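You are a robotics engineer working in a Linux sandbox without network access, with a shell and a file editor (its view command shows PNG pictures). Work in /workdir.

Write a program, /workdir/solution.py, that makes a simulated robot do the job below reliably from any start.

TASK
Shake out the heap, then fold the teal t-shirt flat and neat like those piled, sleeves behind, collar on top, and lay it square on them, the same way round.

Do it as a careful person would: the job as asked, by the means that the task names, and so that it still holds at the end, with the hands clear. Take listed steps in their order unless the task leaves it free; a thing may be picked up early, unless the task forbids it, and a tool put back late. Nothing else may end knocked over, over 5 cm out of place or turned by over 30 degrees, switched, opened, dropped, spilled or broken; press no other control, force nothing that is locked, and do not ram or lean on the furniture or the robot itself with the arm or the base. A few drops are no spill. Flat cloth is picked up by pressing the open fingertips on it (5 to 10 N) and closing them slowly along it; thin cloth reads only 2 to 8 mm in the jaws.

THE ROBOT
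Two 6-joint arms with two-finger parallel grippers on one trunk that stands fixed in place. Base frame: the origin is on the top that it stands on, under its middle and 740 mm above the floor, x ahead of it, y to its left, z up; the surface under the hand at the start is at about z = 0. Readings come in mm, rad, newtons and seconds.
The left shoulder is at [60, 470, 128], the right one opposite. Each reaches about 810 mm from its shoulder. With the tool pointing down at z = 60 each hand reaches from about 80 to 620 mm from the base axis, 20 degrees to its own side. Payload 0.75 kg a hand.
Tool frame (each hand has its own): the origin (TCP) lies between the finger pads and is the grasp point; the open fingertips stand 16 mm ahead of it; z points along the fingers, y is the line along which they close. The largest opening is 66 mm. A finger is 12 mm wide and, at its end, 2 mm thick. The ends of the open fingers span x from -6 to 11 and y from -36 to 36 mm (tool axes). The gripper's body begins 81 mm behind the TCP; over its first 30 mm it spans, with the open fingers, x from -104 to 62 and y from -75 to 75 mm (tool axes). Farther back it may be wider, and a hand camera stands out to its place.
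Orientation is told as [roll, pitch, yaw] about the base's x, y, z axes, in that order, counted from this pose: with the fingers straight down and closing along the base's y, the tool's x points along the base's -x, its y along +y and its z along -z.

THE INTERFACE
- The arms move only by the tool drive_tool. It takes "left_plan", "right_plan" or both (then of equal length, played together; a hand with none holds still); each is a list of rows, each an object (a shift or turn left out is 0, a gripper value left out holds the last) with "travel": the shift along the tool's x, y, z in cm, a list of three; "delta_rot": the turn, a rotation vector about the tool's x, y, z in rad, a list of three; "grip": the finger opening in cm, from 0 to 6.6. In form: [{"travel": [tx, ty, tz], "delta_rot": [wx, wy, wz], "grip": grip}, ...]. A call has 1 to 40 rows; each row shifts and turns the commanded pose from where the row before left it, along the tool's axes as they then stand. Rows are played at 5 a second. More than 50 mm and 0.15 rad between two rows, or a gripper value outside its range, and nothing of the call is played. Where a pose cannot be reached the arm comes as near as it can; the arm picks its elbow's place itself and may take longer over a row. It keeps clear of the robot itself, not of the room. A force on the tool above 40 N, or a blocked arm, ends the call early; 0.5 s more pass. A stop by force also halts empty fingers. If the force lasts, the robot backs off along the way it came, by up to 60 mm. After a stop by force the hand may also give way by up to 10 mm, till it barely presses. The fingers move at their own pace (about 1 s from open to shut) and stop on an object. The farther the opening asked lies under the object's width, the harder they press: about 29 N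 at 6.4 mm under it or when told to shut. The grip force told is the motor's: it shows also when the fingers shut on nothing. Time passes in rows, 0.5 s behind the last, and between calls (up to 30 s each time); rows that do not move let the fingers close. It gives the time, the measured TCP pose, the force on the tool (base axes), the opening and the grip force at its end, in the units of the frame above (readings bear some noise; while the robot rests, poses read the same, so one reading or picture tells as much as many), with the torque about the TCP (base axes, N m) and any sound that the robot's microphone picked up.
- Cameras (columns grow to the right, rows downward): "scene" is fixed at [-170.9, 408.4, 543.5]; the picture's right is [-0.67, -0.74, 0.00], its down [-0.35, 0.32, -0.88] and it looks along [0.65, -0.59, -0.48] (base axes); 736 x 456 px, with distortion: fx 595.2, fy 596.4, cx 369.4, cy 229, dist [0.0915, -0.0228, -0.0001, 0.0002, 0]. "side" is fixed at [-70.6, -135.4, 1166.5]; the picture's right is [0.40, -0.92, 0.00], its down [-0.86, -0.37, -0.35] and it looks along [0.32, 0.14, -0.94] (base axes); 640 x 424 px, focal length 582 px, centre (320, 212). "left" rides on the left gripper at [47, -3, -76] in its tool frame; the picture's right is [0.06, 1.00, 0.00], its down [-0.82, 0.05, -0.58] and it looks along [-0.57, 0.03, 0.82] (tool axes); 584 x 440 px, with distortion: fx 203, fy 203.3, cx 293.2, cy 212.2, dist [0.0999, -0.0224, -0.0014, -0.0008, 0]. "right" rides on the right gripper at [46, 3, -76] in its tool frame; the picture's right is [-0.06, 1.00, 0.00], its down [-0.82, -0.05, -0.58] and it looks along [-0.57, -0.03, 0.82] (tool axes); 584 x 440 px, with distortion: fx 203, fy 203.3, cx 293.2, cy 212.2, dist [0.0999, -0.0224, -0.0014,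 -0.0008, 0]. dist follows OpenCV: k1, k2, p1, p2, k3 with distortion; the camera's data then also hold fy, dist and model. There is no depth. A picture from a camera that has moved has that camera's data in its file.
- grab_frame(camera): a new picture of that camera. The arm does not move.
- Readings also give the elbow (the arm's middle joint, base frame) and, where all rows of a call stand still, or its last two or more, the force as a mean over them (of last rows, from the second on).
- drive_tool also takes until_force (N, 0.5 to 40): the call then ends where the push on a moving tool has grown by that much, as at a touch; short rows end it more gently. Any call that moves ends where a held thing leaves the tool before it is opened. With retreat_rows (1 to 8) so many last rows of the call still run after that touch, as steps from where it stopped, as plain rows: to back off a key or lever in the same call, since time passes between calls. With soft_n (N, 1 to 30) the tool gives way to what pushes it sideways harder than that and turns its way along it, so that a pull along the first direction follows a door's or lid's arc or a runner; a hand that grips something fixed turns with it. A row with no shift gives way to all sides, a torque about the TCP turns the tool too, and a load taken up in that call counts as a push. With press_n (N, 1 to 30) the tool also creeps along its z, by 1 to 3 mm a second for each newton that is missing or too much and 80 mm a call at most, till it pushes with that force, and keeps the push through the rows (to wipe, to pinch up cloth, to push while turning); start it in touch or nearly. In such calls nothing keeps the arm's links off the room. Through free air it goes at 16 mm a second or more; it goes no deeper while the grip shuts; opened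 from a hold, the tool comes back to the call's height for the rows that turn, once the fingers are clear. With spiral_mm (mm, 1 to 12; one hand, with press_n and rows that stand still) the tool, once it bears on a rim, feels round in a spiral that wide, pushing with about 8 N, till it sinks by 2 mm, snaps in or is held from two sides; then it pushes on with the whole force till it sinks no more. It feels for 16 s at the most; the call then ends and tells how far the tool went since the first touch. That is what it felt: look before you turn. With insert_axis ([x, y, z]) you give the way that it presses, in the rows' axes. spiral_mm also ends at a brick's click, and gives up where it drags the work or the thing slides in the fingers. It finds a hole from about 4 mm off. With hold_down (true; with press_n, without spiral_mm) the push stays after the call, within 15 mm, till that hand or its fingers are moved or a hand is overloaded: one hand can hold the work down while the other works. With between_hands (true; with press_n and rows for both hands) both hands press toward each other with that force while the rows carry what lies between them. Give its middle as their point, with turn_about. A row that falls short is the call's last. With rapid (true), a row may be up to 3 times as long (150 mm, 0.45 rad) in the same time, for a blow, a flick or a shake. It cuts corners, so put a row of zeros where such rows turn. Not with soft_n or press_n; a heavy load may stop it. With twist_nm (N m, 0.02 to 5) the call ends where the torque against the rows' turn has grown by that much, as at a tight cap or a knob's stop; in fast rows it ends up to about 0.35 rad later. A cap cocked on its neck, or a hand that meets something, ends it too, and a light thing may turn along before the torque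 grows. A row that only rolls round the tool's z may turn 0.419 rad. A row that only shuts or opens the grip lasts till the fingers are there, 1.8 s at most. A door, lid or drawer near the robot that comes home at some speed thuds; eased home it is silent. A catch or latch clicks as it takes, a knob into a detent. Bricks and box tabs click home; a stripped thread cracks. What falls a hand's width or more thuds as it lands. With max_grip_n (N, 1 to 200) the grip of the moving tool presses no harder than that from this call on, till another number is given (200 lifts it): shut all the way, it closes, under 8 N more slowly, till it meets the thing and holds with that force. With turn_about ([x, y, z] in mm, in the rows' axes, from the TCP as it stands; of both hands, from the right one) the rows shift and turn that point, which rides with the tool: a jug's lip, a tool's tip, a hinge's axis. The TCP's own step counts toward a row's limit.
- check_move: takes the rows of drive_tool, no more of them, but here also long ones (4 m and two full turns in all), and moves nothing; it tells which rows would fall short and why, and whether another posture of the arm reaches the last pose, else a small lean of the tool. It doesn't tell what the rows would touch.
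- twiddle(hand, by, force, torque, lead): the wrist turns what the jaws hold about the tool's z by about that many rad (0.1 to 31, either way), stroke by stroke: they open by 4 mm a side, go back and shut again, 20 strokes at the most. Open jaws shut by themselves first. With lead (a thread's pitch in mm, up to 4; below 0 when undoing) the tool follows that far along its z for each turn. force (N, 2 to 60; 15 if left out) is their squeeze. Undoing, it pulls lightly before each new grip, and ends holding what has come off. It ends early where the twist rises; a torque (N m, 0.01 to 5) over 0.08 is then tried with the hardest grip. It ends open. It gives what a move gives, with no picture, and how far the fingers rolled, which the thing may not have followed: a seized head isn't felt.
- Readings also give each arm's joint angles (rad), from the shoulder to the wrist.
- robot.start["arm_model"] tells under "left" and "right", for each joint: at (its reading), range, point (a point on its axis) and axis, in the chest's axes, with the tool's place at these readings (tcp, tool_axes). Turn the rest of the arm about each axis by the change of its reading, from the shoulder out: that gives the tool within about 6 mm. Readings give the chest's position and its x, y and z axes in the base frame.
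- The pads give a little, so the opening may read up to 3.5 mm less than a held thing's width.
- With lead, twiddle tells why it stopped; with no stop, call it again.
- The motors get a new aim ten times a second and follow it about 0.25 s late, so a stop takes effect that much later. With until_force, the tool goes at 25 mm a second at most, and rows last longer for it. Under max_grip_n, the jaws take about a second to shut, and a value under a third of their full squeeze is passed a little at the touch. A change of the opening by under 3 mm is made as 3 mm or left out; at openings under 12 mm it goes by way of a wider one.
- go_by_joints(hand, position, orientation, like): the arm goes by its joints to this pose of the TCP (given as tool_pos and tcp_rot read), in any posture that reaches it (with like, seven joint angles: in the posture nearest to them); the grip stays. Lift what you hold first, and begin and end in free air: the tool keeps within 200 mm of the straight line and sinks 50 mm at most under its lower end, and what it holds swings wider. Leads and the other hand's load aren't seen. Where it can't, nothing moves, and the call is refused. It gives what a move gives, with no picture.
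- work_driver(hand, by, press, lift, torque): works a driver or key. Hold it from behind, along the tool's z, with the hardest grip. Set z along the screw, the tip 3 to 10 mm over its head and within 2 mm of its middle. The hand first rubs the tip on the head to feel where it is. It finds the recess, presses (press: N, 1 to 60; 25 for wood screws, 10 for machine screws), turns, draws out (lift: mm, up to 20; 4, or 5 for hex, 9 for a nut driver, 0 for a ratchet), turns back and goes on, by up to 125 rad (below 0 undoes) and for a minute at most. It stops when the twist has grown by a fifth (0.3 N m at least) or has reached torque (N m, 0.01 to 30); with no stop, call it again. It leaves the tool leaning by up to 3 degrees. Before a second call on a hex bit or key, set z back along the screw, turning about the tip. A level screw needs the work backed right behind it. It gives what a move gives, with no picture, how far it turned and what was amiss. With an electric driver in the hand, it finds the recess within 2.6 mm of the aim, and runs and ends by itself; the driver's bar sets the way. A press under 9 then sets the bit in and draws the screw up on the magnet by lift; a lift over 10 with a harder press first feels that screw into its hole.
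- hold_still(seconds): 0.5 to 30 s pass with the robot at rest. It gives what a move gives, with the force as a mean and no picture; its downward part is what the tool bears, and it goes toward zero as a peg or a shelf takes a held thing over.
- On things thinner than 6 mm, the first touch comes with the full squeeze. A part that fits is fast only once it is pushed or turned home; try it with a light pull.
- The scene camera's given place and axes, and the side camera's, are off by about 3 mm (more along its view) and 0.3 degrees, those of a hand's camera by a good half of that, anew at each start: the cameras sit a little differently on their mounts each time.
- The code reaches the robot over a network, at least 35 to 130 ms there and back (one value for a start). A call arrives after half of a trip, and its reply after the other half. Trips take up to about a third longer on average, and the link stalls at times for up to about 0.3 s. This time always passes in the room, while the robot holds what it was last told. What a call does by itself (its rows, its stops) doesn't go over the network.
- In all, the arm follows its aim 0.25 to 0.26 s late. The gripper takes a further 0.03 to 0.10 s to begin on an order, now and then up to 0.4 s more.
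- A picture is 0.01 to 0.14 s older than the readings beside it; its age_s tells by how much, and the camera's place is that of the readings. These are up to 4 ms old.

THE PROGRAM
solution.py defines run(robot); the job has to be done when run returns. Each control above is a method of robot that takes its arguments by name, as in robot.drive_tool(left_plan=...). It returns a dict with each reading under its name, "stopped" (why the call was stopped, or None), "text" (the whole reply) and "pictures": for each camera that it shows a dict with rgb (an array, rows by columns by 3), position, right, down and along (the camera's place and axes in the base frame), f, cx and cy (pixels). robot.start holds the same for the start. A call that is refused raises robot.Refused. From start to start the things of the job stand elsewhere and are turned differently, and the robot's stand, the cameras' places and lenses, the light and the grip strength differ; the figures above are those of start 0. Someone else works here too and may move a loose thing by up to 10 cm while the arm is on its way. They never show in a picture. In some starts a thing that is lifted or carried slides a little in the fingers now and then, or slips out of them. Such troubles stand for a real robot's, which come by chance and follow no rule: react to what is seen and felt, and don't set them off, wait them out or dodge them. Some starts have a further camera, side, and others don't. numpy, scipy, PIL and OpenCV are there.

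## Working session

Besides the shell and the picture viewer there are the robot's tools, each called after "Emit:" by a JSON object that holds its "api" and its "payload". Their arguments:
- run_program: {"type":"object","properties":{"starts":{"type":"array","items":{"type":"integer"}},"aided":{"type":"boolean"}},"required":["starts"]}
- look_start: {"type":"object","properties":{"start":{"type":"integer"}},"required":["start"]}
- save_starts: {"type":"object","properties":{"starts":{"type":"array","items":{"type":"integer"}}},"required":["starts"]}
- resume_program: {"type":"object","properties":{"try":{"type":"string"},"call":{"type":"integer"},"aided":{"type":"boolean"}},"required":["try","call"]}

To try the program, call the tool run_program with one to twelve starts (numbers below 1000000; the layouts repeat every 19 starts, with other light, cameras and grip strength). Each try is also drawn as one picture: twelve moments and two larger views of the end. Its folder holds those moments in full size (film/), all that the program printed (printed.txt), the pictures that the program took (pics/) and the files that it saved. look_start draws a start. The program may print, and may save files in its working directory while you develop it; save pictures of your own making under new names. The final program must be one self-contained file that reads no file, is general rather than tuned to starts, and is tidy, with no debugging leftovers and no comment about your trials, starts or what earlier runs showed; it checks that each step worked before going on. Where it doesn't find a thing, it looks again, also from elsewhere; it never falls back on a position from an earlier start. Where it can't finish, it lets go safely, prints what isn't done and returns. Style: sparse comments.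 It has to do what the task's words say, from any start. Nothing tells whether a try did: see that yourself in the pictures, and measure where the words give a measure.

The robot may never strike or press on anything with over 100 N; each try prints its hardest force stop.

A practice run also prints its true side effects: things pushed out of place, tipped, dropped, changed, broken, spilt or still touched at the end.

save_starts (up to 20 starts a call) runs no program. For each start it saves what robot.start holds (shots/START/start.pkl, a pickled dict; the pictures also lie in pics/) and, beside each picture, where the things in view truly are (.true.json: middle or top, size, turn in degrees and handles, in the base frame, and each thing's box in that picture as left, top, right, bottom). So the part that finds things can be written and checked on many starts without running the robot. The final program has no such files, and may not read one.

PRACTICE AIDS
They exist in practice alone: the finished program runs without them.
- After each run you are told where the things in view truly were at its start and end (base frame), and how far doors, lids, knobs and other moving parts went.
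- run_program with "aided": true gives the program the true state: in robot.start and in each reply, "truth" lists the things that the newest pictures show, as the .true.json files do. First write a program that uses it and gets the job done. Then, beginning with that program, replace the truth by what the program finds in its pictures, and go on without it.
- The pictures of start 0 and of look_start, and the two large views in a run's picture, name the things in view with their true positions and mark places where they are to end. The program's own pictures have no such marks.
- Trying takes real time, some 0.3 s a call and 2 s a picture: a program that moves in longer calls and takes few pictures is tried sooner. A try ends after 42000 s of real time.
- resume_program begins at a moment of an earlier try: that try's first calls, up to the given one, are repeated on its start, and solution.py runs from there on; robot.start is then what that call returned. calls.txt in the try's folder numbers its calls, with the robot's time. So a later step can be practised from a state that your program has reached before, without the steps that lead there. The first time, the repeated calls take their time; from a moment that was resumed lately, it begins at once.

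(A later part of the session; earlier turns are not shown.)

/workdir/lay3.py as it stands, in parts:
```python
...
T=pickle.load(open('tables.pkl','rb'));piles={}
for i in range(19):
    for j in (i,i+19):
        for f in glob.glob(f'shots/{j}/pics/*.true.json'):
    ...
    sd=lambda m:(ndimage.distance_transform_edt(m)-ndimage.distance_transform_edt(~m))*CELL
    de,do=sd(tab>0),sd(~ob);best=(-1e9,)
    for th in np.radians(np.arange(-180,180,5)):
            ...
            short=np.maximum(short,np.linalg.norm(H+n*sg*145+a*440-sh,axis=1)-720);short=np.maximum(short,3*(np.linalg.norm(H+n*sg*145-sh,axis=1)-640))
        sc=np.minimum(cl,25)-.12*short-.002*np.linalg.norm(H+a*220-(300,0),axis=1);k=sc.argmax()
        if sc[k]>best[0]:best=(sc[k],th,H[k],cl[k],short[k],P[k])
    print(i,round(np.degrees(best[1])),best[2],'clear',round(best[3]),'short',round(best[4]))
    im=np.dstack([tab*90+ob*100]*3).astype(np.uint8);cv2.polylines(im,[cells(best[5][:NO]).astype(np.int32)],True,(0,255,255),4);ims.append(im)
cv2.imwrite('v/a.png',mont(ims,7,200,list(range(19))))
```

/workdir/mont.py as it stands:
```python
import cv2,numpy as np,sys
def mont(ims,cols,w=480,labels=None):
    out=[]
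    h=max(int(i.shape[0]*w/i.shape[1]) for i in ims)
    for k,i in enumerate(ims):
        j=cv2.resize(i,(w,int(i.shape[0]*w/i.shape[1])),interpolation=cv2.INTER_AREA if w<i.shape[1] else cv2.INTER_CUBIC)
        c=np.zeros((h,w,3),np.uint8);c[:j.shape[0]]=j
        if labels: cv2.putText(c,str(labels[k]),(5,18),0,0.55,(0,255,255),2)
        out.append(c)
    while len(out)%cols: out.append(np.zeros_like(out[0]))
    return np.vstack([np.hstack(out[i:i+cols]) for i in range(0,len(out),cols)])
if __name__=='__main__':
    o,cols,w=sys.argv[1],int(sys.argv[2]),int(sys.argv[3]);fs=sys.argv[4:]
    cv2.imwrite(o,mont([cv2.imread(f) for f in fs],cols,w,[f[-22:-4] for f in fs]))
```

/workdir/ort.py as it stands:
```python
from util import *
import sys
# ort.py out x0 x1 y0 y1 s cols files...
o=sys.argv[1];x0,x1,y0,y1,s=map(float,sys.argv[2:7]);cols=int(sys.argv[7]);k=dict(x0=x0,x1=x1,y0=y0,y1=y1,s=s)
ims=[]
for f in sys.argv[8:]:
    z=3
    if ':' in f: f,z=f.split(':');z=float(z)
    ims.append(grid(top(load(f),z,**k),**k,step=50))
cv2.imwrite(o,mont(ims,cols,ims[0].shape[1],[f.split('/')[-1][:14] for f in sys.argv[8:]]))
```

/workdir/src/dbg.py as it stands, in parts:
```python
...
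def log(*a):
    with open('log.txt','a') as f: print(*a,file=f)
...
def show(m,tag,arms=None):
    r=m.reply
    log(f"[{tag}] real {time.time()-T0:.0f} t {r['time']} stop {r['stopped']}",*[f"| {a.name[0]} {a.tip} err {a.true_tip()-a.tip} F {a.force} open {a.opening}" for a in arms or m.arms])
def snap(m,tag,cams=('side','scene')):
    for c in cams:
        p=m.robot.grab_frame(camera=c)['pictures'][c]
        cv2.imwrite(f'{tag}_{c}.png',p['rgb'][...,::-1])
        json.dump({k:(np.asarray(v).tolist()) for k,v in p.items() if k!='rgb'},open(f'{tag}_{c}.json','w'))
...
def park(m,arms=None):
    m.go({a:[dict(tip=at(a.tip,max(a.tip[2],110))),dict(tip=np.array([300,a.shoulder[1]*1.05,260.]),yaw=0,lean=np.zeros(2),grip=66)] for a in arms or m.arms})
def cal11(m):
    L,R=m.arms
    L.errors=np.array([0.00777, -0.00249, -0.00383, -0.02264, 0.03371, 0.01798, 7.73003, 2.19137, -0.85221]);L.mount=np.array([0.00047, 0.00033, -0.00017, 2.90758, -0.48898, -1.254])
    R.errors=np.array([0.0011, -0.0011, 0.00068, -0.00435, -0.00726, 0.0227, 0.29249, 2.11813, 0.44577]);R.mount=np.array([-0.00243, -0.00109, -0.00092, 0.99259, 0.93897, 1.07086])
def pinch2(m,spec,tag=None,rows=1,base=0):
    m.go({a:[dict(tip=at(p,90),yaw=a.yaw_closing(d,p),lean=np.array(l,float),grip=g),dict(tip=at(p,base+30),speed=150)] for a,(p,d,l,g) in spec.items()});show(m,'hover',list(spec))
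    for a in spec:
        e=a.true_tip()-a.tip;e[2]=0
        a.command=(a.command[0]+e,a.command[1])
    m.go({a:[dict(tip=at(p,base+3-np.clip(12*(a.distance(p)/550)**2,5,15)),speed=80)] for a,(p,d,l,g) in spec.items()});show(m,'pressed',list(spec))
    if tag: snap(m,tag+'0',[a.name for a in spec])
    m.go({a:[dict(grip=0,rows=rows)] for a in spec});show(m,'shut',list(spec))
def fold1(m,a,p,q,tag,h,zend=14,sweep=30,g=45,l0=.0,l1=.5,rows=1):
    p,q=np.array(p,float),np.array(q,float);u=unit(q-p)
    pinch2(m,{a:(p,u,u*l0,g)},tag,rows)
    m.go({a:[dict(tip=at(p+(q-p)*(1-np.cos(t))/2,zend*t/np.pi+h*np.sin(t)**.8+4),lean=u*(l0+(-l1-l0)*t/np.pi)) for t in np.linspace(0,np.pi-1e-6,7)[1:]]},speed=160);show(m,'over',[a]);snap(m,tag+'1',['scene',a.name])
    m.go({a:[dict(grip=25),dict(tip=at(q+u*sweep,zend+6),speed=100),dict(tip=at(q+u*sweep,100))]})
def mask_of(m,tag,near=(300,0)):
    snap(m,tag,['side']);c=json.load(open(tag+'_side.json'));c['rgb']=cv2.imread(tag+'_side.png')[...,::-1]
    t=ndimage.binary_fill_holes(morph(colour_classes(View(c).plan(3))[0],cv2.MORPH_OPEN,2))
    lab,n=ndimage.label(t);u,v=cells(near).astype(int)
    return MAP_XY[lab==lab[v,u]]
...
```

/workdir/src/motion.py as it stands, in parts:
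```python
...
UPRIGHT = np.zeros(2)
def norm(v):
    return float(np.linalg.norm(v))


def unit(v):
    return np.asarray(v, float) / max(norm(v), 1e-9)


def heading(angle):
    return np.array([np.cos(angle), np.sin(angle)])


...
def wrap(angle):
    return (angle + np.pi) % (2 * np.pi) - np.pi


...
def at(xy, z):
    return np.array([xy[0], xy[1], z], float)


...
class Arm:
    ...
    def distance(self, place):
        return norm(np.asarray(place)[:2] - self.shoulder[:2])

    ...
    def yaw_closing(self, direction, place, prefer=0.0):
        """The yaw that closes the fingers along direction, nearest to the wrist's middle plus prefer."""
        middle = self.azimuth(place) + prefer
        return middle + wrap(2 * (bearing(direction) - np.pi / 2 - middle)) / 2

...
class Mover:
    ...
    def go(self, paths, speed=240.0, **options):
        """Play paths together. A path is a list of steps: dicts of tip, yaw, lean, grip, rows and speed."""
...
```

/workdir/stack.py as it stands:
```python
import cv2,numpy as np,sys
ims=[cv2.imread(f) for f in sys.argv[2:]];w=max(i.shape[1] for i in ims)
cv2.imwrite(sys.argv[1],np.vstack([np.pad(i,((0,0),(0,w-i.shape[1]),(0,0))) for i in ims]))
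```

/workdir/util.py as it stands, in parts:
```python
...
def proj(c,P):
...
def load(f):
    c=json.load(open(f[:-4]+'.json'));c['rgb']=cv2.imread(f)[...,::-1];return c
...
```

View /workdir/v/a.png

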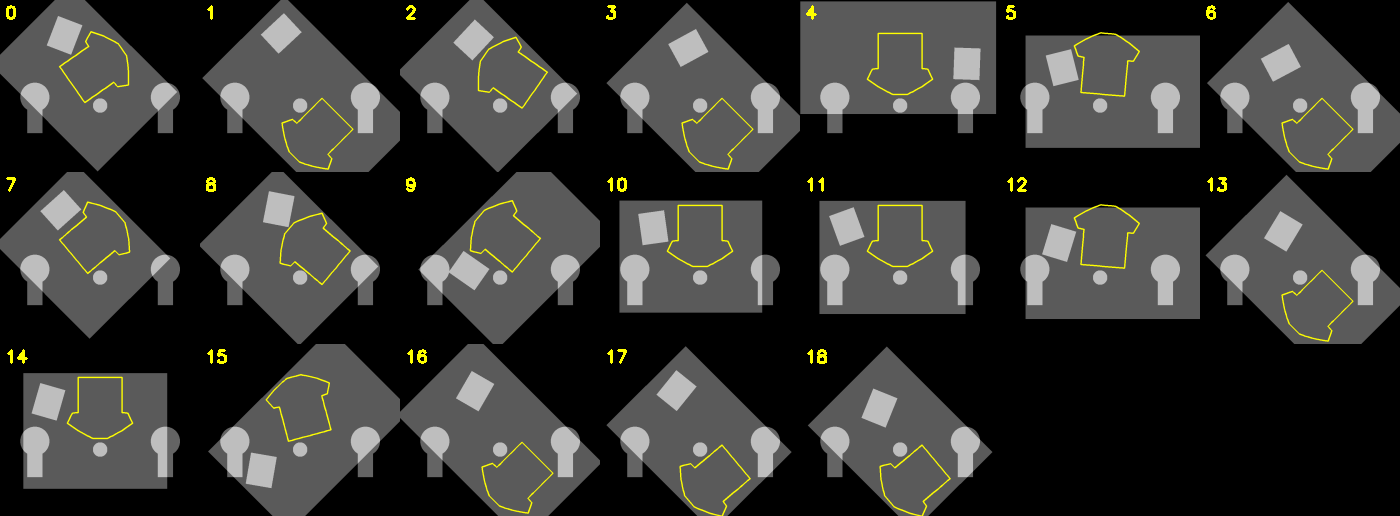

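```bash
cd /workdir; python - <<'E'
s=open('lay3.py').read()
s=s.replace("-.002*np.linalg.norm(H+a*220-(300,0),axis=1);k=sc.argmax()","-.002*np.linalg.norm(H+a*220-(300,0),axis=1)-1000*((H+a*220)[:,0]<110);k=sc.argmax();R.append((round(np.degrees(th)),H[k].astype(int).tolist(),round(cl[k]),round(short[k]),sc[k]))")
s=s.replace("best=(-1e9,)","best=(-1e9,);R=[]").replace("for i in range(19):\n    tab","for i in (0,1,2,3,6,7,8,13,16,17,18):\n    tab").replace("ims,7,200","ims,6,240").replace("list(range(19))))\n","[0,1,2,3,6,7,8,13,16,17,18]))\n")
s=s.replace("    print(i,round(np.degrees(best[1])),best[2],'clear',round(best[3]),'short',round(best[4]))","    print(i,[max([r for r in R if abs(wrap(np.radians(r[0]-c)))<.79],key=lambda r:r[4])[:4] for c in (-45,45,135,-135)])")
open('lay4.py','w').write(s)
E
python lay4.py
```

```text
{13: (array([333., 121.]), 59)}
0 [(-55, [150, 200], 27, 0), (55, [160, -210], 25, 0), (155, [490, -50], 22, 0), (-90, [230, 180], 20, 75)]
1 [(-70, [170, 200], 20, 28), (50, [100, -250], 24, 0), (110, [280, -100], 20, 17), (-160, [350, -40], 8, 0)]
2 [(-60, [140, 190], 7, 6), (55, [110, -250], 23, 2), (130, [320, -140], 7, 0), (-160, [350, -40], 8, 0)]
3 [(-10, [-90, -50], -9, 0), (0, [-80, -70], -10, 0), (-180, [330, -150], -3, 0), (-155, [350, -20], 2, 0)]
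6 [(-35, [40, -40], 6, 50), (0, [-110, -210], -4, 0), (160, [340, -190], -7, 0), (-135, [290, 0], -6, 0)]
7 [(-50, [150, 190], 26, 0), (55, [150, -200], 28, 0), (150, [480, -60], 18, 0), (-90, [230, 190], 22, 66)]
8 [(-35, [100, 40], 8, 23), (50, [70, -260], 12, 14), (130, [320, -140], 7, 0), (-160, [350, -40], 8, 0)]
13 [(-40, [60, -10], 2, 61), (0, [-110, -200], -10, 0), (-180, [330, -150], -3, 0), (-130, [290, 20], -2, 0)]
16 [(-35, [90, 30], 6, 24), (55, [90, -270], 19, 68), (135, [330, -120], 3, 0), (-160, [350, -40], 8, 0)]
17 [(-40, [110, 40], 8, 50), (50, [80, -250], 10, 0), (135, [330, -120], 4, 0), (-160, [350, -40], 8, 0)]
18 [(-35, [50, -20], 3, 40), (20, [-90, -250], -8, 0), (-180, [330, -150], -3, 0), (-180, [330, -150], -3, 0)]
```

View /workdir/v/a.png

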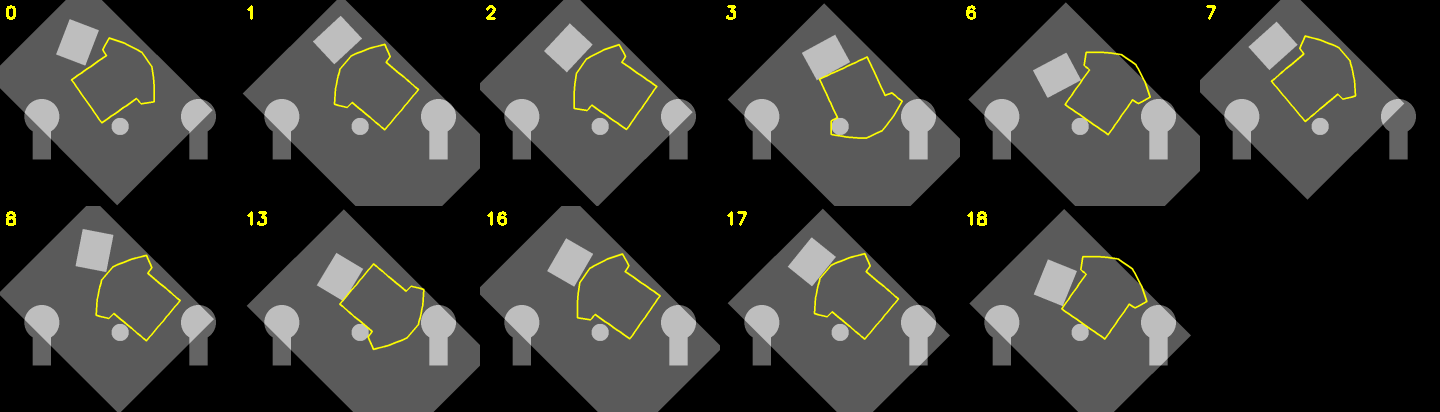

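```bash
cd /workdir; cat > src/e8.py <<'E'

def wipe(m,a,p,q,base=6):
    p,q=np.array(p,float),np.array(q,float);u=unit(q-p);z=base+3-np.clip(12*(a.distance(p)/550)**2,5,15)
    m.go({a:[dict(tip=at(p,90),yaw=a.yaw_closing(u,p),lean=UPRIGHT,grip=0),dict(tip=at(p,30),speed=150)]})
    m.go({a:[dict(tip=at(p,z),speed=80)]});show(m,'wipe0',[a])
    m.go({a:[dict(tip=at(q,z),speed=50)]});show(m,'wipe1',[a])
    m.go({a:[dict(tip=at(q,100))]})
def run(robot):
    m=Mover(robot);L,R=m.arms;cal11(m)
    fold1(m,L,(148,148),(100,14),'a',55,zend=12,sweep=25);park(m,[L]);snap(m,'b',['side'])
    wipe(m,R,(125,-76),(125,-36));park(m,[R]);snap(m,'c')
E
mk(){ cat src/motion.py src/vision.py src/dbg.py src/$1.py > solution.py; }; mk e8; echo 'cat src/motion.py src/vision.py src/dbg.py src/$1.py > solution.py' > mk.sh; chmod +x mk.sh
```

```text
(no output)
```

Emit:
{"api": "resume_program", "payload": {"try": "009_start11", "call": 69}}

```text
start 11: the program ran to its end; ended at 138 s after 17 calls; force stops 0; side effects: none; picture: runs/010_start11/film.png
truly, at the start (base frame, mm): teal t-shirt middle [275.0, 33.0, 32.0], its own corners (two of the hem, then the upper outer ends) [[353.0, 46.0, 1.0], [282.0, 30.0, 1.0], [216.0, 127.0, 1.0], [337.0, -38.0, 1.0]], the middle of its top edge [189.0, 48.0, 5.0], 20% lying open; folded teal t-shirt middle [368.0, 384.0, 31.0], turned 110.0 degrees; folded teal t-shirt middle [370.0, 380.0, 10.0], turned 108.0 degrees
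truly, at the end (base frame, mm): teal t-shirt middle [312.0, 4.0, 8.0], its own corners (two of the hem, then the upper outer ends) [[86.0, -51.0, 5.0], [101.0, 9.0, 24.0], [420.0, -45.0, 13.0], [392.0, 70.0, 15.0]], the middle of its top edge [512.0, 12.0, 2.0], 48% lying open; folded teal t-shirt middle [368.0, 384.0, 31.0], turned 110.0 degrees; folded teal t-shirt middle [370.0, 380.0, 10.0], turned 108.0 degrees
```

```bash
cd /workdir; R=runs/010_start11; cat $R/log.txt; python ort.py v/b.png 50 560 -150 190 1.1 3 runs/009_start11/br_side.png $R/b_side.png $R/c_side.png; python mont.py v/c.png 2 560 $R/a1_scene.png $R/c_scene.png; python stack.py v/a.png v/b.png v/c.png
```

```text
[hover] real 132 t 117.2 stop None | l [148. 148.  30.] err [ 3.4  0.3 -0.2] F [ 0.4 -2.4  5. ] open 44.0
[pressed] real 136 t 118.1 stop None | l [148. 148.  -2.] err [ 1.3 -1.2  4. ] F [-0.3 -1.6 13. ] open 43.7
[shut] real 148 t 119.6 stop None | l [148. 148.  -2.] err [ 0.1 -4.5  4.3] F [ 0.3 -5.9 12.3] open 2.8
[over] real 166 t 122.2 stop None | l [100.  14.  16.] err [2.1 6.  7.7] F [ 0.1 18.  -0.8] open 2.5
[wipe0] real 186 t 132.0 stop None | r [125.  -76.    2.7] err [9.  0.5 2.4] F [ 0.4  2.  10.9] open 0.0
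[wipe1] real 197 t 133.4 stop None | r [125.  -36.    2.7] err [10.9 -3.8  2.4] F [ -0.5 -13.5   9.1] open 0.0
```

View /workdir/v/a.png

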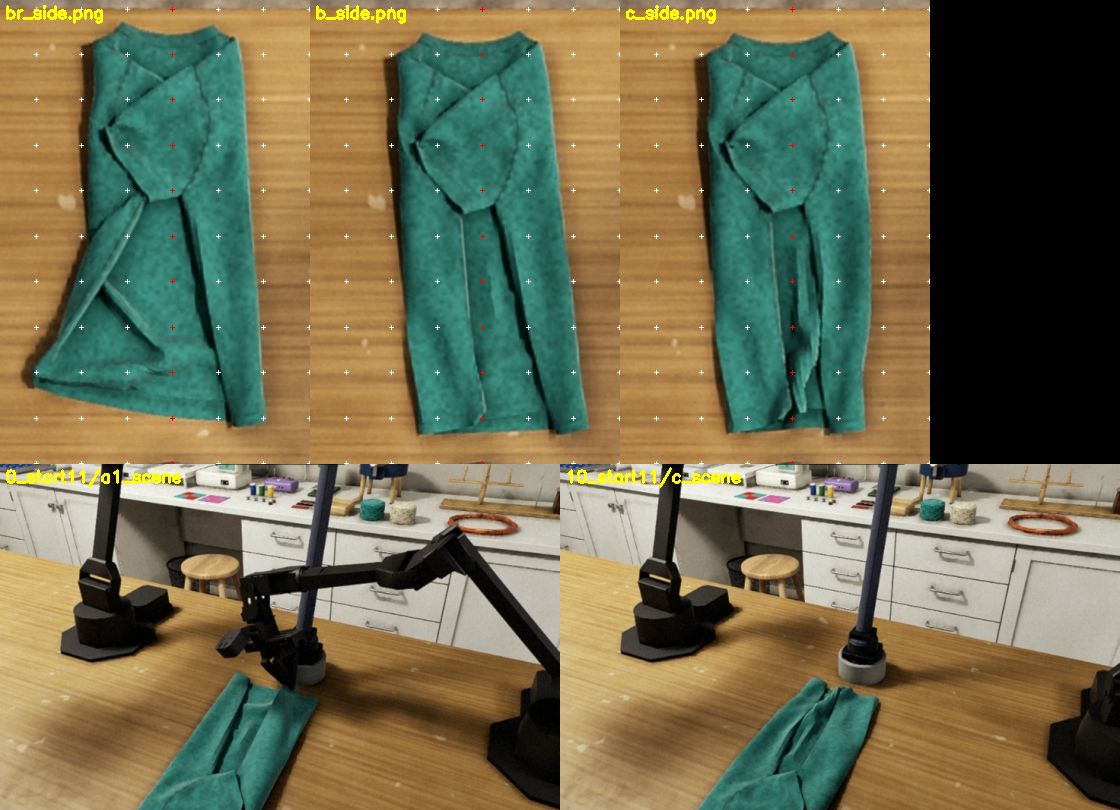

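```bash
cd /workdir; tail -12 runs/010_start11/calls.txt | tr '\n' ';'; cat > src/e9.py <<'E'

def run(robot):
    m=Mover(robot);L,R=m.arms;cal11(m)
    p=np.array([93,-22.]);q=np.array([492,8.]);u=unit(q-p);a=R
    pinch2(m,{a:(p,u,-u*.2,44)},'a')
    path=[dict(tip=at(p+(q-p)*(1-np.cos(t))/2,24*t/np.pi+130*np.sin(t)**.8+4),lean=u*(-.2)) for t in np.linspace(0,np.pi-1e-6,9)[1:]]
    m.go({a:path[:4]},speed=200);snap(m,'b',['scene'])
    m.go({a:path[4:6]},speed=200);snap(m,'c',['scene'])
    m.go({a:path[6:]},speed=200);show(m,'over');snap(m,'d',['scene'])
    m.go({a:[dict(grip=25),dict(tip=at(q+u*30,32),speed=100),dict(tip=at(q+u*30,110))]})
    park(m,[R]);snap(m,'e')
E
./mk.sh e9
```

```text
75 122.3 s grab_frame;76 122.4 s grab_frame;77 124.5 s drive_tool;78 127.7 s drive_tool;79 127.8 s grab_frame;80 131.0 s drive_tool;81 132.0 s drive_tool;82 133.4 s drive_tool;83 134.6 s drive_tool;84 137.6 s drive_tool;85 137.7 s grab_frame;86 137.8 s grab_frame;
```

Emit:
{"api": "resume_program", "payload": {"try": "010_start11", "call": 79}}

```text
start 11: the program ran to its end; ended at 147 s after 14 calls; force stops 0; side effects: none; picture: runs/011_start11/film.png
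truly, at the start (base frame, mm): teal t-shirt middle [275.0, 33.0, 32.0], its own corners (two of the hem, then the upper outer ends) [[353.0, 46.0, 1.0], [282.0, 30.0, 1.0], [216.0, 127.0, 1.0], [337.0, -38.0, 1.0]], the middle of its top edge [189.0, 48.0, 5.0], 20% lying open; folded teal t-shirt middle [368.0, 384.0, 31.0], turned 110.0 degrees; folded teal t-shirt middle [370.0, 380.0, 10.0], turned 108.0 degrees
truly, at the end (base frame, mm): teal t-shirt middle [372.0, 6.0, 17.0], its own corners (two of the hem, then the upper outer ends) [[353.0, 24.0, 41.0], [436.0, 10.0, 47.0], [408.0, -46.0, 13.0], [380.0, 68.0, 12.0]], the middle of its top edge [500.0, 11.0, 2.0], 26% lying open; folded teal t-shirt middle [368.0, 384.0, 31.0], turned 110.0 degrees; folded teal t-shirt middle [370.0, 380.0, 10.0], turned 108.0 degrees
```

```bash
cd /workdir; R=runs/011_start11; cat $R/log.txt; cat > crop.py <<'E'
import sys,cv2
from util import *
# crop.py out cols w x y z radius files : crops about a 3D point
o,cols,w=sys.argv[1],int(sys.argv[2]),int(sys.argv[3]);p=np.array(list(map(float,sys.argv[4:7])));rad=float(sys.argv[7]);ims=[]
for f in sys.argv[8:]:
    c=load(f);uv=proj(c,p);r=int(rad*c['f']/((p-c['position'])@c['along']))
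    ims.append(cv2.getRectSubPix(np.ascontiguousarray(c['rgb'][...,::-1]),(2*r,int(1.6*r)),tuple(map(float,uv))))
cv2.imwrite(o,mont(ims,cols,w,[f.split('/')[-1][:-4] for f in sys.argv[8:]]))
E
python crop.py v/a.png 3 400 370 0 60 220 $R/b_scene.png $R/c_scene.png $R/d_scene.png $R/e_scene.png $R/e_side.png
```

```text
[hover] real 44 t 131.7 stop None | r [ 93. -22.  30.] err [ 8.1 -0.8 -2.6] F [0.2 4.  5.5] open 43.4
[pressed] real 47 t 132.9 stop None | r [ 93. -22.  -5.] err [ 6.8  4.9 12.1] F [ 2.   3.1 24.6] open 42.8
[shut] real 57 t 134.4 stop None | r [ 93. -22.  -5.] err [11.9  5.6  8.9] F [ 4.4  3.3 17.3] open 1.9
[over] real 91 t 139.7 stop None | l [297.2 504.3 249.6] err [ 2.3 -1.9  2.3] F [-2.2 -0.9 -3. ] open 65.7 | r [492.   8.  28.] err [-7.4 -1.1 -0.7] F [-9.8 -9.   1.4] open 1.9
```

View /workdir/v/a.png

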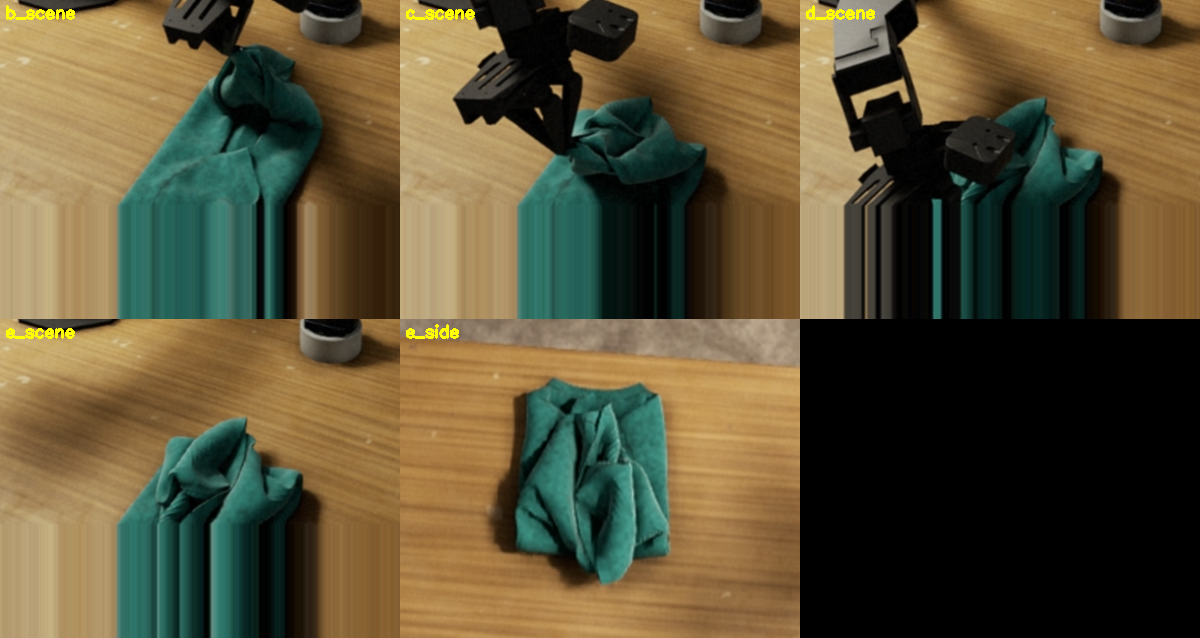

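```bash
cd /workdir; cat > src/e10.py <<'E'

def run(robot):
    m=Mover(robot);L,R=m.arms;cal11(m)
    P={L:np.array([88,46.]),R:np.array([90,-94.])};Q={L:np.array([497,77.]),R:np.array([497,-63.])};u=np.array([1.,0])
    ln=lambda a,x:np.array([x,-.5*a.side])
    pinch2(m,{a:(P[a],u,ln(a,0),44) for a in P},'a')
    path={a:[dict(tip=at(P[a]+(Q[a]-P[a])*(1-np.cos(t))/2,24*t/np.pi+140*np.sin(t)**.8+4),lean=ln(a,-.3*t/np.pi)) for t in np.linspace(0,np.pi-1e-6,9)[1:]] for a in P}
    m.go({a:path[a][:4] for a in P},speed=200);snap(m,'b',['scene'])
    m.go({a:path[a][4:] for a in P},speed=200);show(m,'over');snap(m,'d',['scene','side'])
    m.go({a:[dict(grip=25),dict(tip=at(Q[a]+u*30,32),speed=100),dict(tip=at(Q[a]+u*30,110))] for a in P})
    park(m);snap(m,'e')
E
./mk.sh e10
```

```text
(no output)
```

Emit:
{"api": "resume_program", "payload": {"try": "010_start11", "call": 79}}

```text
start 11: the program ran to its end; ended at 151 s after 14 calls; force stops 0; side effects: none; picture: runs/012_start11/film.png
truly, at the start (base frame, mm): teal t-shirt middle [275.0, 33.0, 32.0], its own corners (two of the hem, then the upper outer ends) [[353.0, 46.0, 1.0], [282.0, 30.0, 1.0], [216.0, 127.0, 1.0], [337.0, -38.0, 1.0]], the middle of its top edge [189.0, 48.0, 5.0], 20% lying open; folded teal t-shirt middle [368.0, 384.0, 31.0], turned 110.0 degrees; folded teal t-shirt middle [370.0, 380.0, 10.0], turned 108.0 degrees
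truly, at the end (base frame, mm): teal t-shirt middle [393.0, 6.0, 14.0], its own corners (two of the hem, then the upper outer ends) [[522.0, -48.0, 23.0], [507.0, 57.0, 7.0], [402.0, -47.0, 12.0], [374.0, 65.0, 12.0]], the middle of its top edge [493.0, 12.0, 2.0], 26% lying open; folded teal t-shirt middle [368.0, 384.0, 31.0], turned 110.0 degrees; folded teal t-shirt middle [370.0, 380.0, 10.0], turned 108.0 degrees
```

```bash
cd /workdir; R=runs/012_start11; cat $R/log.txt; tail -3 $R/calls.txt; sed -i 's/ims.append(cv2.getRectSubPix.*/ims.append(cv2.warpAffine(np.ascontiguousarray(c["rgb"][...,::-1]),np.array([[1,0,r-uv[0]],[0,1,.8*r-uv[1]]]),(2*r,int(1.6*r))))/' crop.py; python crop.py v/a.png 3 400 370 0 60 220 $R/b_scene.png $R/d_scene.png $R/d_side.png $R/e_scene.png $R/e_side.png
```

```text
[hover] real 4 t 131.7 stop None | l [88. 46. 30.] err [5.3 0.4 4.2] F [-1.  -2.6  5.2] open 43.1 | r [ 90. -94.  30.] err [ 6.6 -2.7 -0.1] F [-0.5  1.4  6.1] open 43.4
[pressed] real 10 t 132.9 stop None | l [88.  46.  -4.2] err [ 4.  -3.1 10.8] F [ 0.3 -0.7 12.7] open 43.1 | r [ 90.  -94.   -2.6] err [ 5.   8.  11.3] F [ 0.4 -7.8 22.2] open 43.4
[shut] real 24 t 134.6 stop None | l [88.  46.  -4.2] err [ 7.1 -3.9 11.3] F [ 0.8  2.3 11.7] open 2.5 | r [ 90.  -94.   -2.6] err [ 9.7  8.9 11.3] F [ 3.1 -7.2 19.5] open 3.4
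[over] real 58 t 139.1 stop None | l [497.  77.  28.] err [-4.9  2.9  2. ] F [-16.8  10.5   0.4] open 2.5 | r [497. -63.  28.] err [-3.5  1.5  0.3] F [-19.8 -12.7   0.7] open 2.2
91 150.3 s drive_tool
92 150.4 s grab_frame
93 150.6 s grab_frame
```

View /workdir/v/a.png

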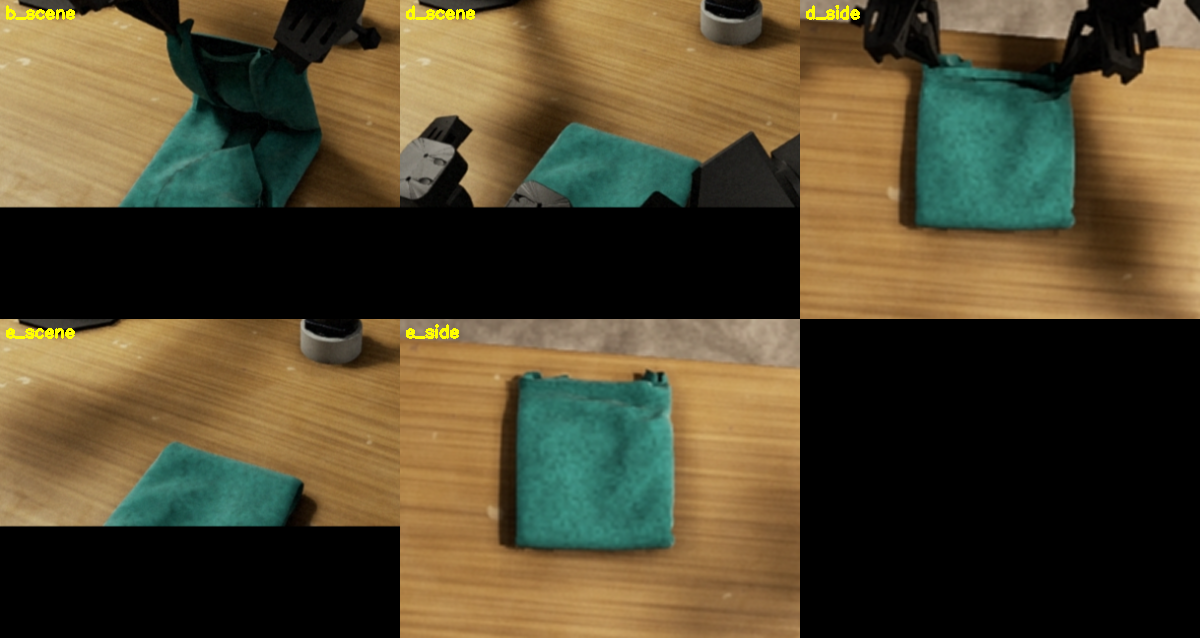

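```bash
cd /workdir; cat > src/e11.py <<'E'

def run(robot):
    m=Mover(robot);L,R=m.arms;cal11(m);a=L
    P=mask_of(m,'s',(400,0));lo=P[:,0].min();mid=P[P[:,0]<lo+40][:,1].mean();log(P.min(0),P.max(0),mid)
    p=np.array([lo+8,mid]);u=np.array([1.,0])
    pinch2(m,{a:(p,u,UPRIGHT,56)},'a')
    c=np.array([368.,384]);f=heading(np.radians(20))
    m.go({a:[dict(tip=at(p+u*25,80)),dict(tip=at(p+u*80,160))]},speed=150);snap(m,'b',['scene'])
    m.go({a:[dict(tip=at(p+u*130,290))]},speed=150);snap(m,'c',['scene'])
    m.go({a:[dict(tip=at(c-f*130,300),yaw=a.yaw+np.radians(20))]},speed=150);snap(m,'d',['scene','side'])
    m.go({a:[dict(tip=at(c-f*110,260)),dict(tip=at(c-f*60,180)),dict(tip=at(c+f*20,110),lean=-f*.3),dict(tip=at(c+f*75,72),lean=-f*.6),dict(tip=at(c+f*105,58))]},speed=120);show(m,'laid');snap(m,'e',['scene','side'])
    m.go({a:[dict(grip=35),dict(tip=a.tip+at(f*40,10),speed=100),dict(tip=a.tip+at(f*40,120))]})
    m.go({a:[dict(tip=np.array([120,700,260.]),lean=UPRIGHT)]});snap(m,'f')
E
./mk.sh e11
```

```text
(no output)
```

Emit:
{"api": "resume_program", "payload": {"try": "012_start11", "call": 93}}

```text
start 11: the program ran to its end; ended at 174 s after 19 calls; force stops 0; side effects: none; picture: runs/013_start11/film.png
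truly, at the start (base frame, mm): teal t-shirt middle [275.0, 33.0, 32.0], its own corners (two of the hem, then the upper outer ends) [[353.0, 46.0, 1.0], [282.0, 30.0, 1.0], [216.0, 127.0, 1.0], [337.0, -38.0, 1.0]], the middle of its top edge [189.0, 48.0, 5.0], 20% lying open; folded teal t-shirt middle [368.0, 384.0, 31.0], turned 110.0 degrees; folded teal t-shirt middle [370.0, 380.0, 10.0], turned 108.0 degrees
truly, at the end (base frame, mm): teal t-shirt middle [401.0, 390.0, 61.0], its own corners (two of the hem, then the upper outer ends) [[322.0, 324.0, 53.0], [296.0, 377.0, 48.0], [406.0, 336.0, 68.0], [396.0, 443.0, 59.0]], the middle of its top edge [300.0, 350.0, 53.0], 22% lying open
```

```bash
cd /workdir; R=runs/013_start11; cat $R/log.txt; python crop.py v/b.png 3 400 370 0 120 200 $R/b_scene.png $R/c_scene.png; python crop.py v/c.png 3 400 340 370 80 220 $R/d_side.png $R/e_side.png $R/f_side.png; python stack.py v/a.png v/b.png v/c.png
```

```text
[302. -88.] [528. 104.] 8.04211869814933
[hover] real 107 t 154.0 stop None | l [310.   8.  30.] err [ 2.4  1.8 -2.1] F [ 0.5 -2.9  4.2] open 57.0
[pressed] real 119 t 155.2 stop None | l [310.   8.  -8.] err [ 5.2 -3.1 13.5] F [ 0.4 -4.1 19.7] open 56.7
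[shut] real 149 t 157.3 stop None | l [310.   8.  -8.] err [15.4 -0.8 14.5] F [ 0.4  5.6 15.3] open 7.1
[laid] real 290 t 168.6 stop None | l [466.7 419.9  58. ] err [-5.9 -2.1  2.2] F [-15.3  -0.3   0.5] open 5.3 | r [ 299.9 -489.5  259.6] err [-0.3  0.8 -0.1] F [3.8 0.4 1. ] open 66.0
```

View /workdir/v/a.png

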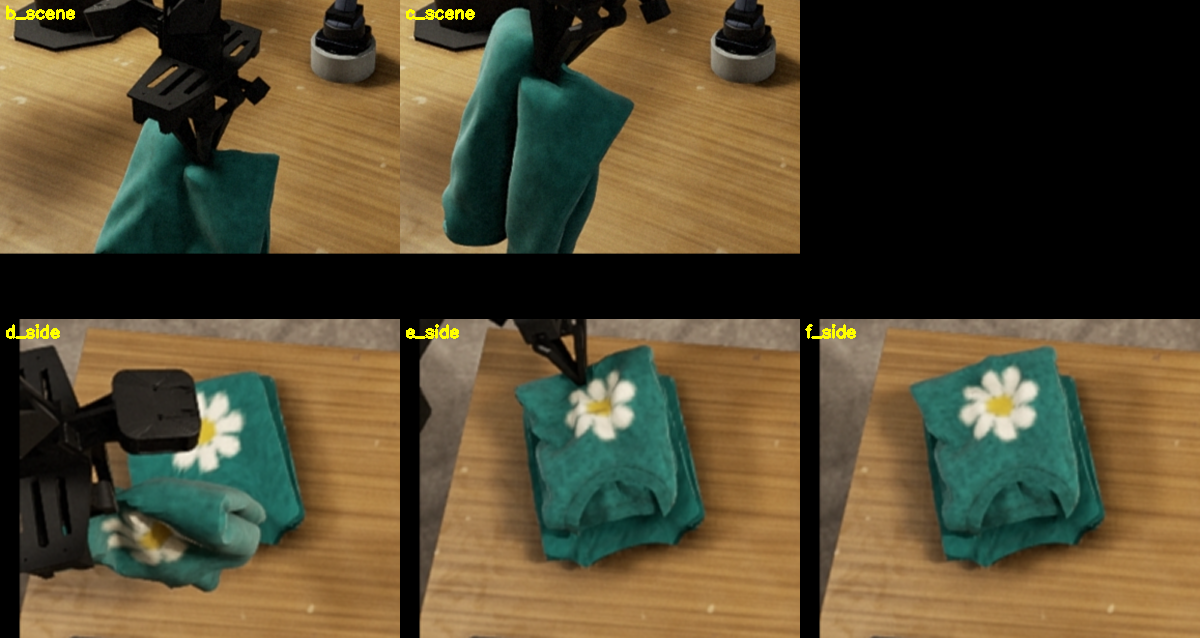

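```bash
cd /workdir; R=runs/013_start11; python ort.py v/a.png 210 540 230 540 0.6 2 $R/f_side.png:42 $R/f_side.png:68; python - <<'E'
import cv2
f=cv2.imread('/workdir/runs/013_start11/film.png');print(f.shape)
E
ls $R/film | tr '\n' ' '
```

```text
(1000, 1280, 3)
00_128s.png 01_135s.png 02_146s.png 03_151s.png 04_160s.png 05_160s.png 06_160s.png 07_161s.png 08_165s.png 09_169s.png 10_174s.png 11_174s.png 
```

View /workdir/v/a.png

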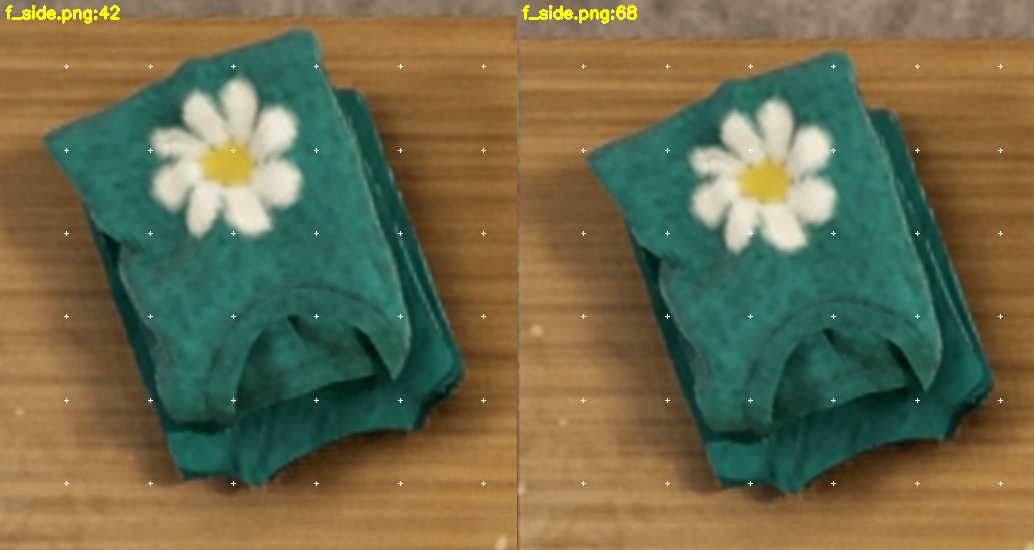

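View /workdir/runs/013_start11/film.png

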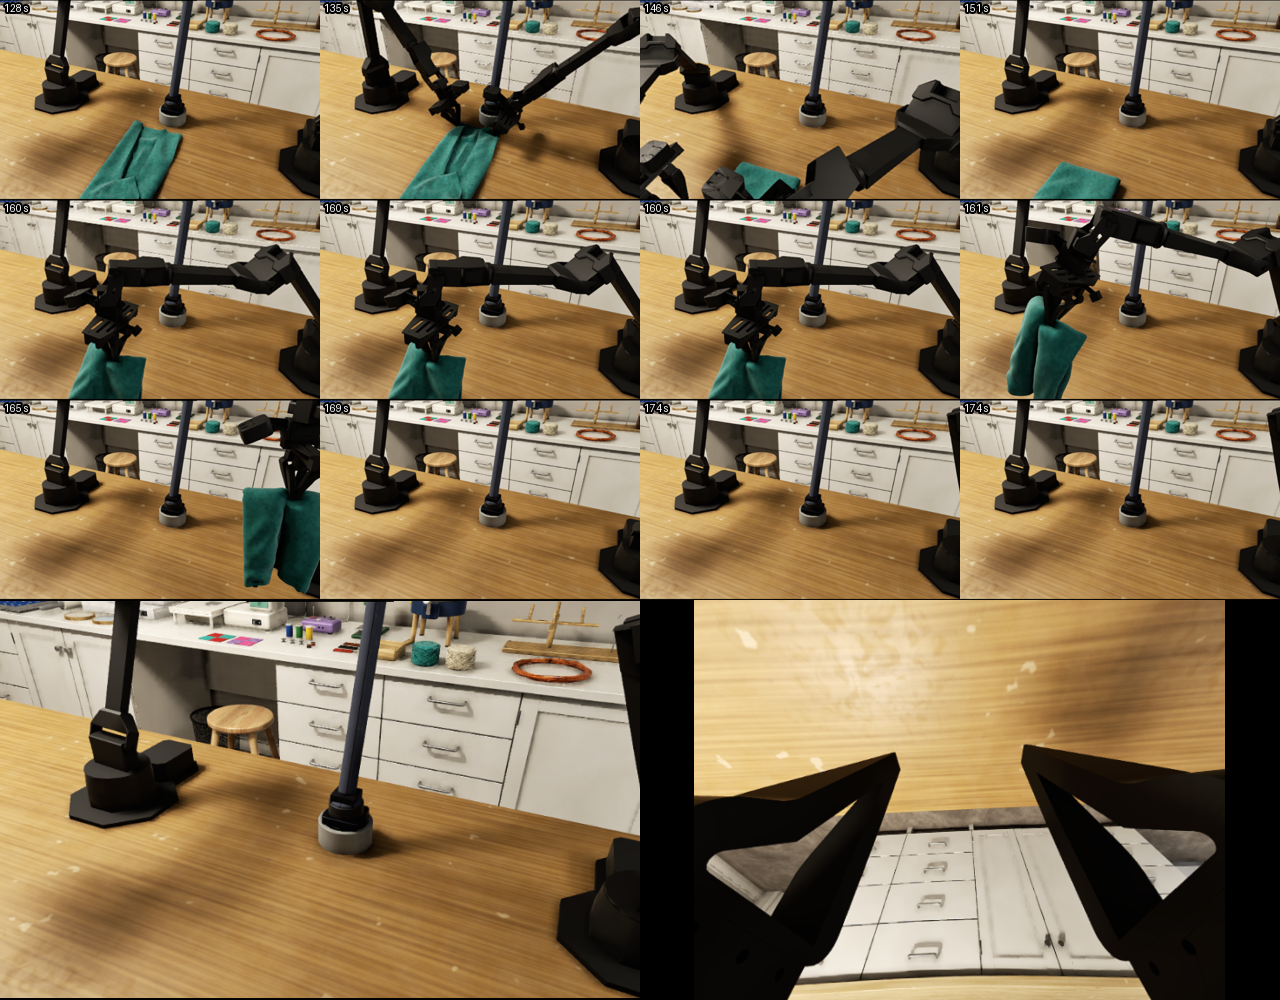

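```bash
cd /workdir; ls runs/008_start11/*side.png; python ort.py v/a.png 40 580 -270 270 1.8 5 $(ls -tr runs/008_start11/*side.png | head -10); cat src/e6.py | tail -22
```

```text
runs/008_start11/c_side.png
runs/008_start11/e_side.png
runs/008_start11/g_side.png

def run(robot):
    m=Mover(robot);L,R=m.arms;cal11(m)
    fold1(m,L,(112,152),(112,28),'a',45);fold1(m,R,(420,-222),(420,58),'b',95);park(m);snap(m,'c',['side'])
    fold1(m,R,(112,-150),(112,-26),'d',45);park(m,[R]);snap(m,'e',['side'])
    fold1(m,L,(425,232),(425,-42),'f',95,zend=20);park(m);snap(m,'g')
```

View /workdir/v/a.png

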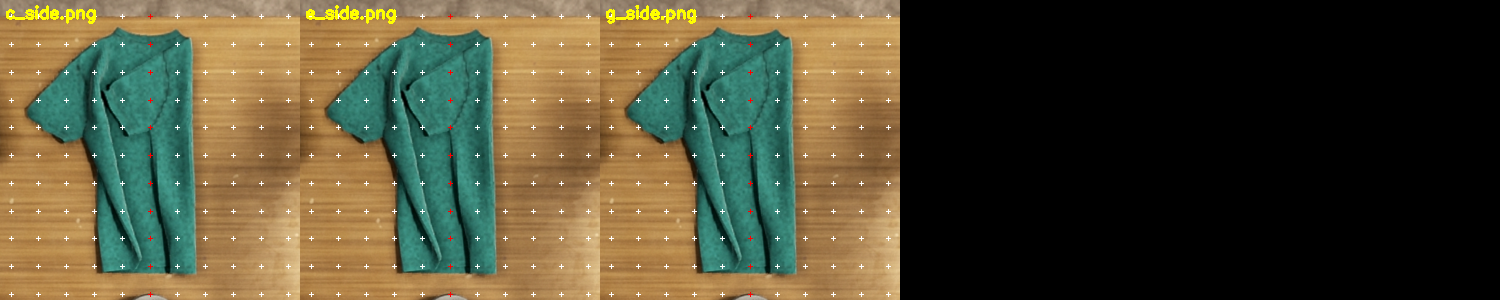

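Emit:
{"api": "save_starts", "payload": {"starts": [101,257,388,512,777,1234,2468,4001,5555,8080,9999,12345,24680,55555,77001,100003,250250,500001,765432,999999]}}

```text
shots/101: start.pkl, pics/000_scene.true.json, pics/000_right.true.json, pics/000_left.true.json, pics/000_side.true.json
shots/257: start.pkl, pics/000_scene.true.json, pics/000_right.true.json, pics/000_left.true.json, pics/000_side.true.json
shots/388: start.pkl, pics/000_scene.true.json, pics/000_right.true.json, pics/000_left.true.json, pics/000_side.true.json
shots/512: start.pkl, pics/000_scene.true.json, pics/000_right.true.json, pics/000_left.true.json, pics/000_side.true.json
shots/777: start.pkl, pics/000_scene.true.json, pics/000_right.true.json, pics/000_left.true.json, pics/000_side.true.json
shots/1234: start.pkl, pics/000_scene.true.json, pics/000_right.true.json, pics/000_left.true.json, pics/000_side.true.json
shots/2468: start.pkl, pics/000_scene.true.json, pics/000_right.true.json, pics/000_left.true.json, pics/000_side.true.json
shots/4001: start.pkl, pics/000_scene.true.json, pics/000_right.true.json, pics/000_left.true.json, pics/000_side.true.json
shots/5555: start.pkl, pics/000_scene.true.json, pics/000_right.true.json, pics/000_left.true.json, pics/000_side.true.json
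shots/8080: start.pkl, pics/000_scene.true.json, pics/000_right.true.json, pics/000_left.true.json, pics/000_side.true.json
shots/9999: start.pkl, pics/000_scene.true.json, pics/000_right.true.json, pics/000_left.true.json, pics/000_side.true.json
shots/12345: start.pkl, pics/000_scene.true.json, pics/000_right.true.json, pics/000_left.true.json, pics/000_side.true.json
shots/24680: start.pkl, pics/000_scene.true.json, pics/000_right.true.json, pics/000_left.true.json, pics/000_side.true.json
shots/55555: start.pkl, pics/000_scene.true.json, pics/000_right.true.json, pics/000_left.true.json, pics/000_side.true.json
shots/77001: start.pkl, pics/000_scene.true.json, pics/000_right.true.json, pics/000_left.true.json, pics/000_side.true.json
shots/100003: start.pkl, pics/000_scene.true.json, pics/000_right.true.json, pics/000_left.true.json, pics/000_side.true.json
shots/250250: start.pkl, pics/000_scene.true.json, pics/000_right.true.json, pics/000_left.true.json, pics/000_side.true.json
shots/500001: start.pkl, pics/000_scene.true.json, pics/000_right.true.json, pics/000_left.true.json, pics/000_side.true.json
shots/765432: start.pkl, pics/000_scene.true.json, pics/000_right.true.json, pics/000_left.true.json, pics/000_side.true.json
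shots/999999: start.pkl, pics/000_scene.true.json, pics/000_right.true.json, pics/000_left.true.json, pics/000_side.true.json
```

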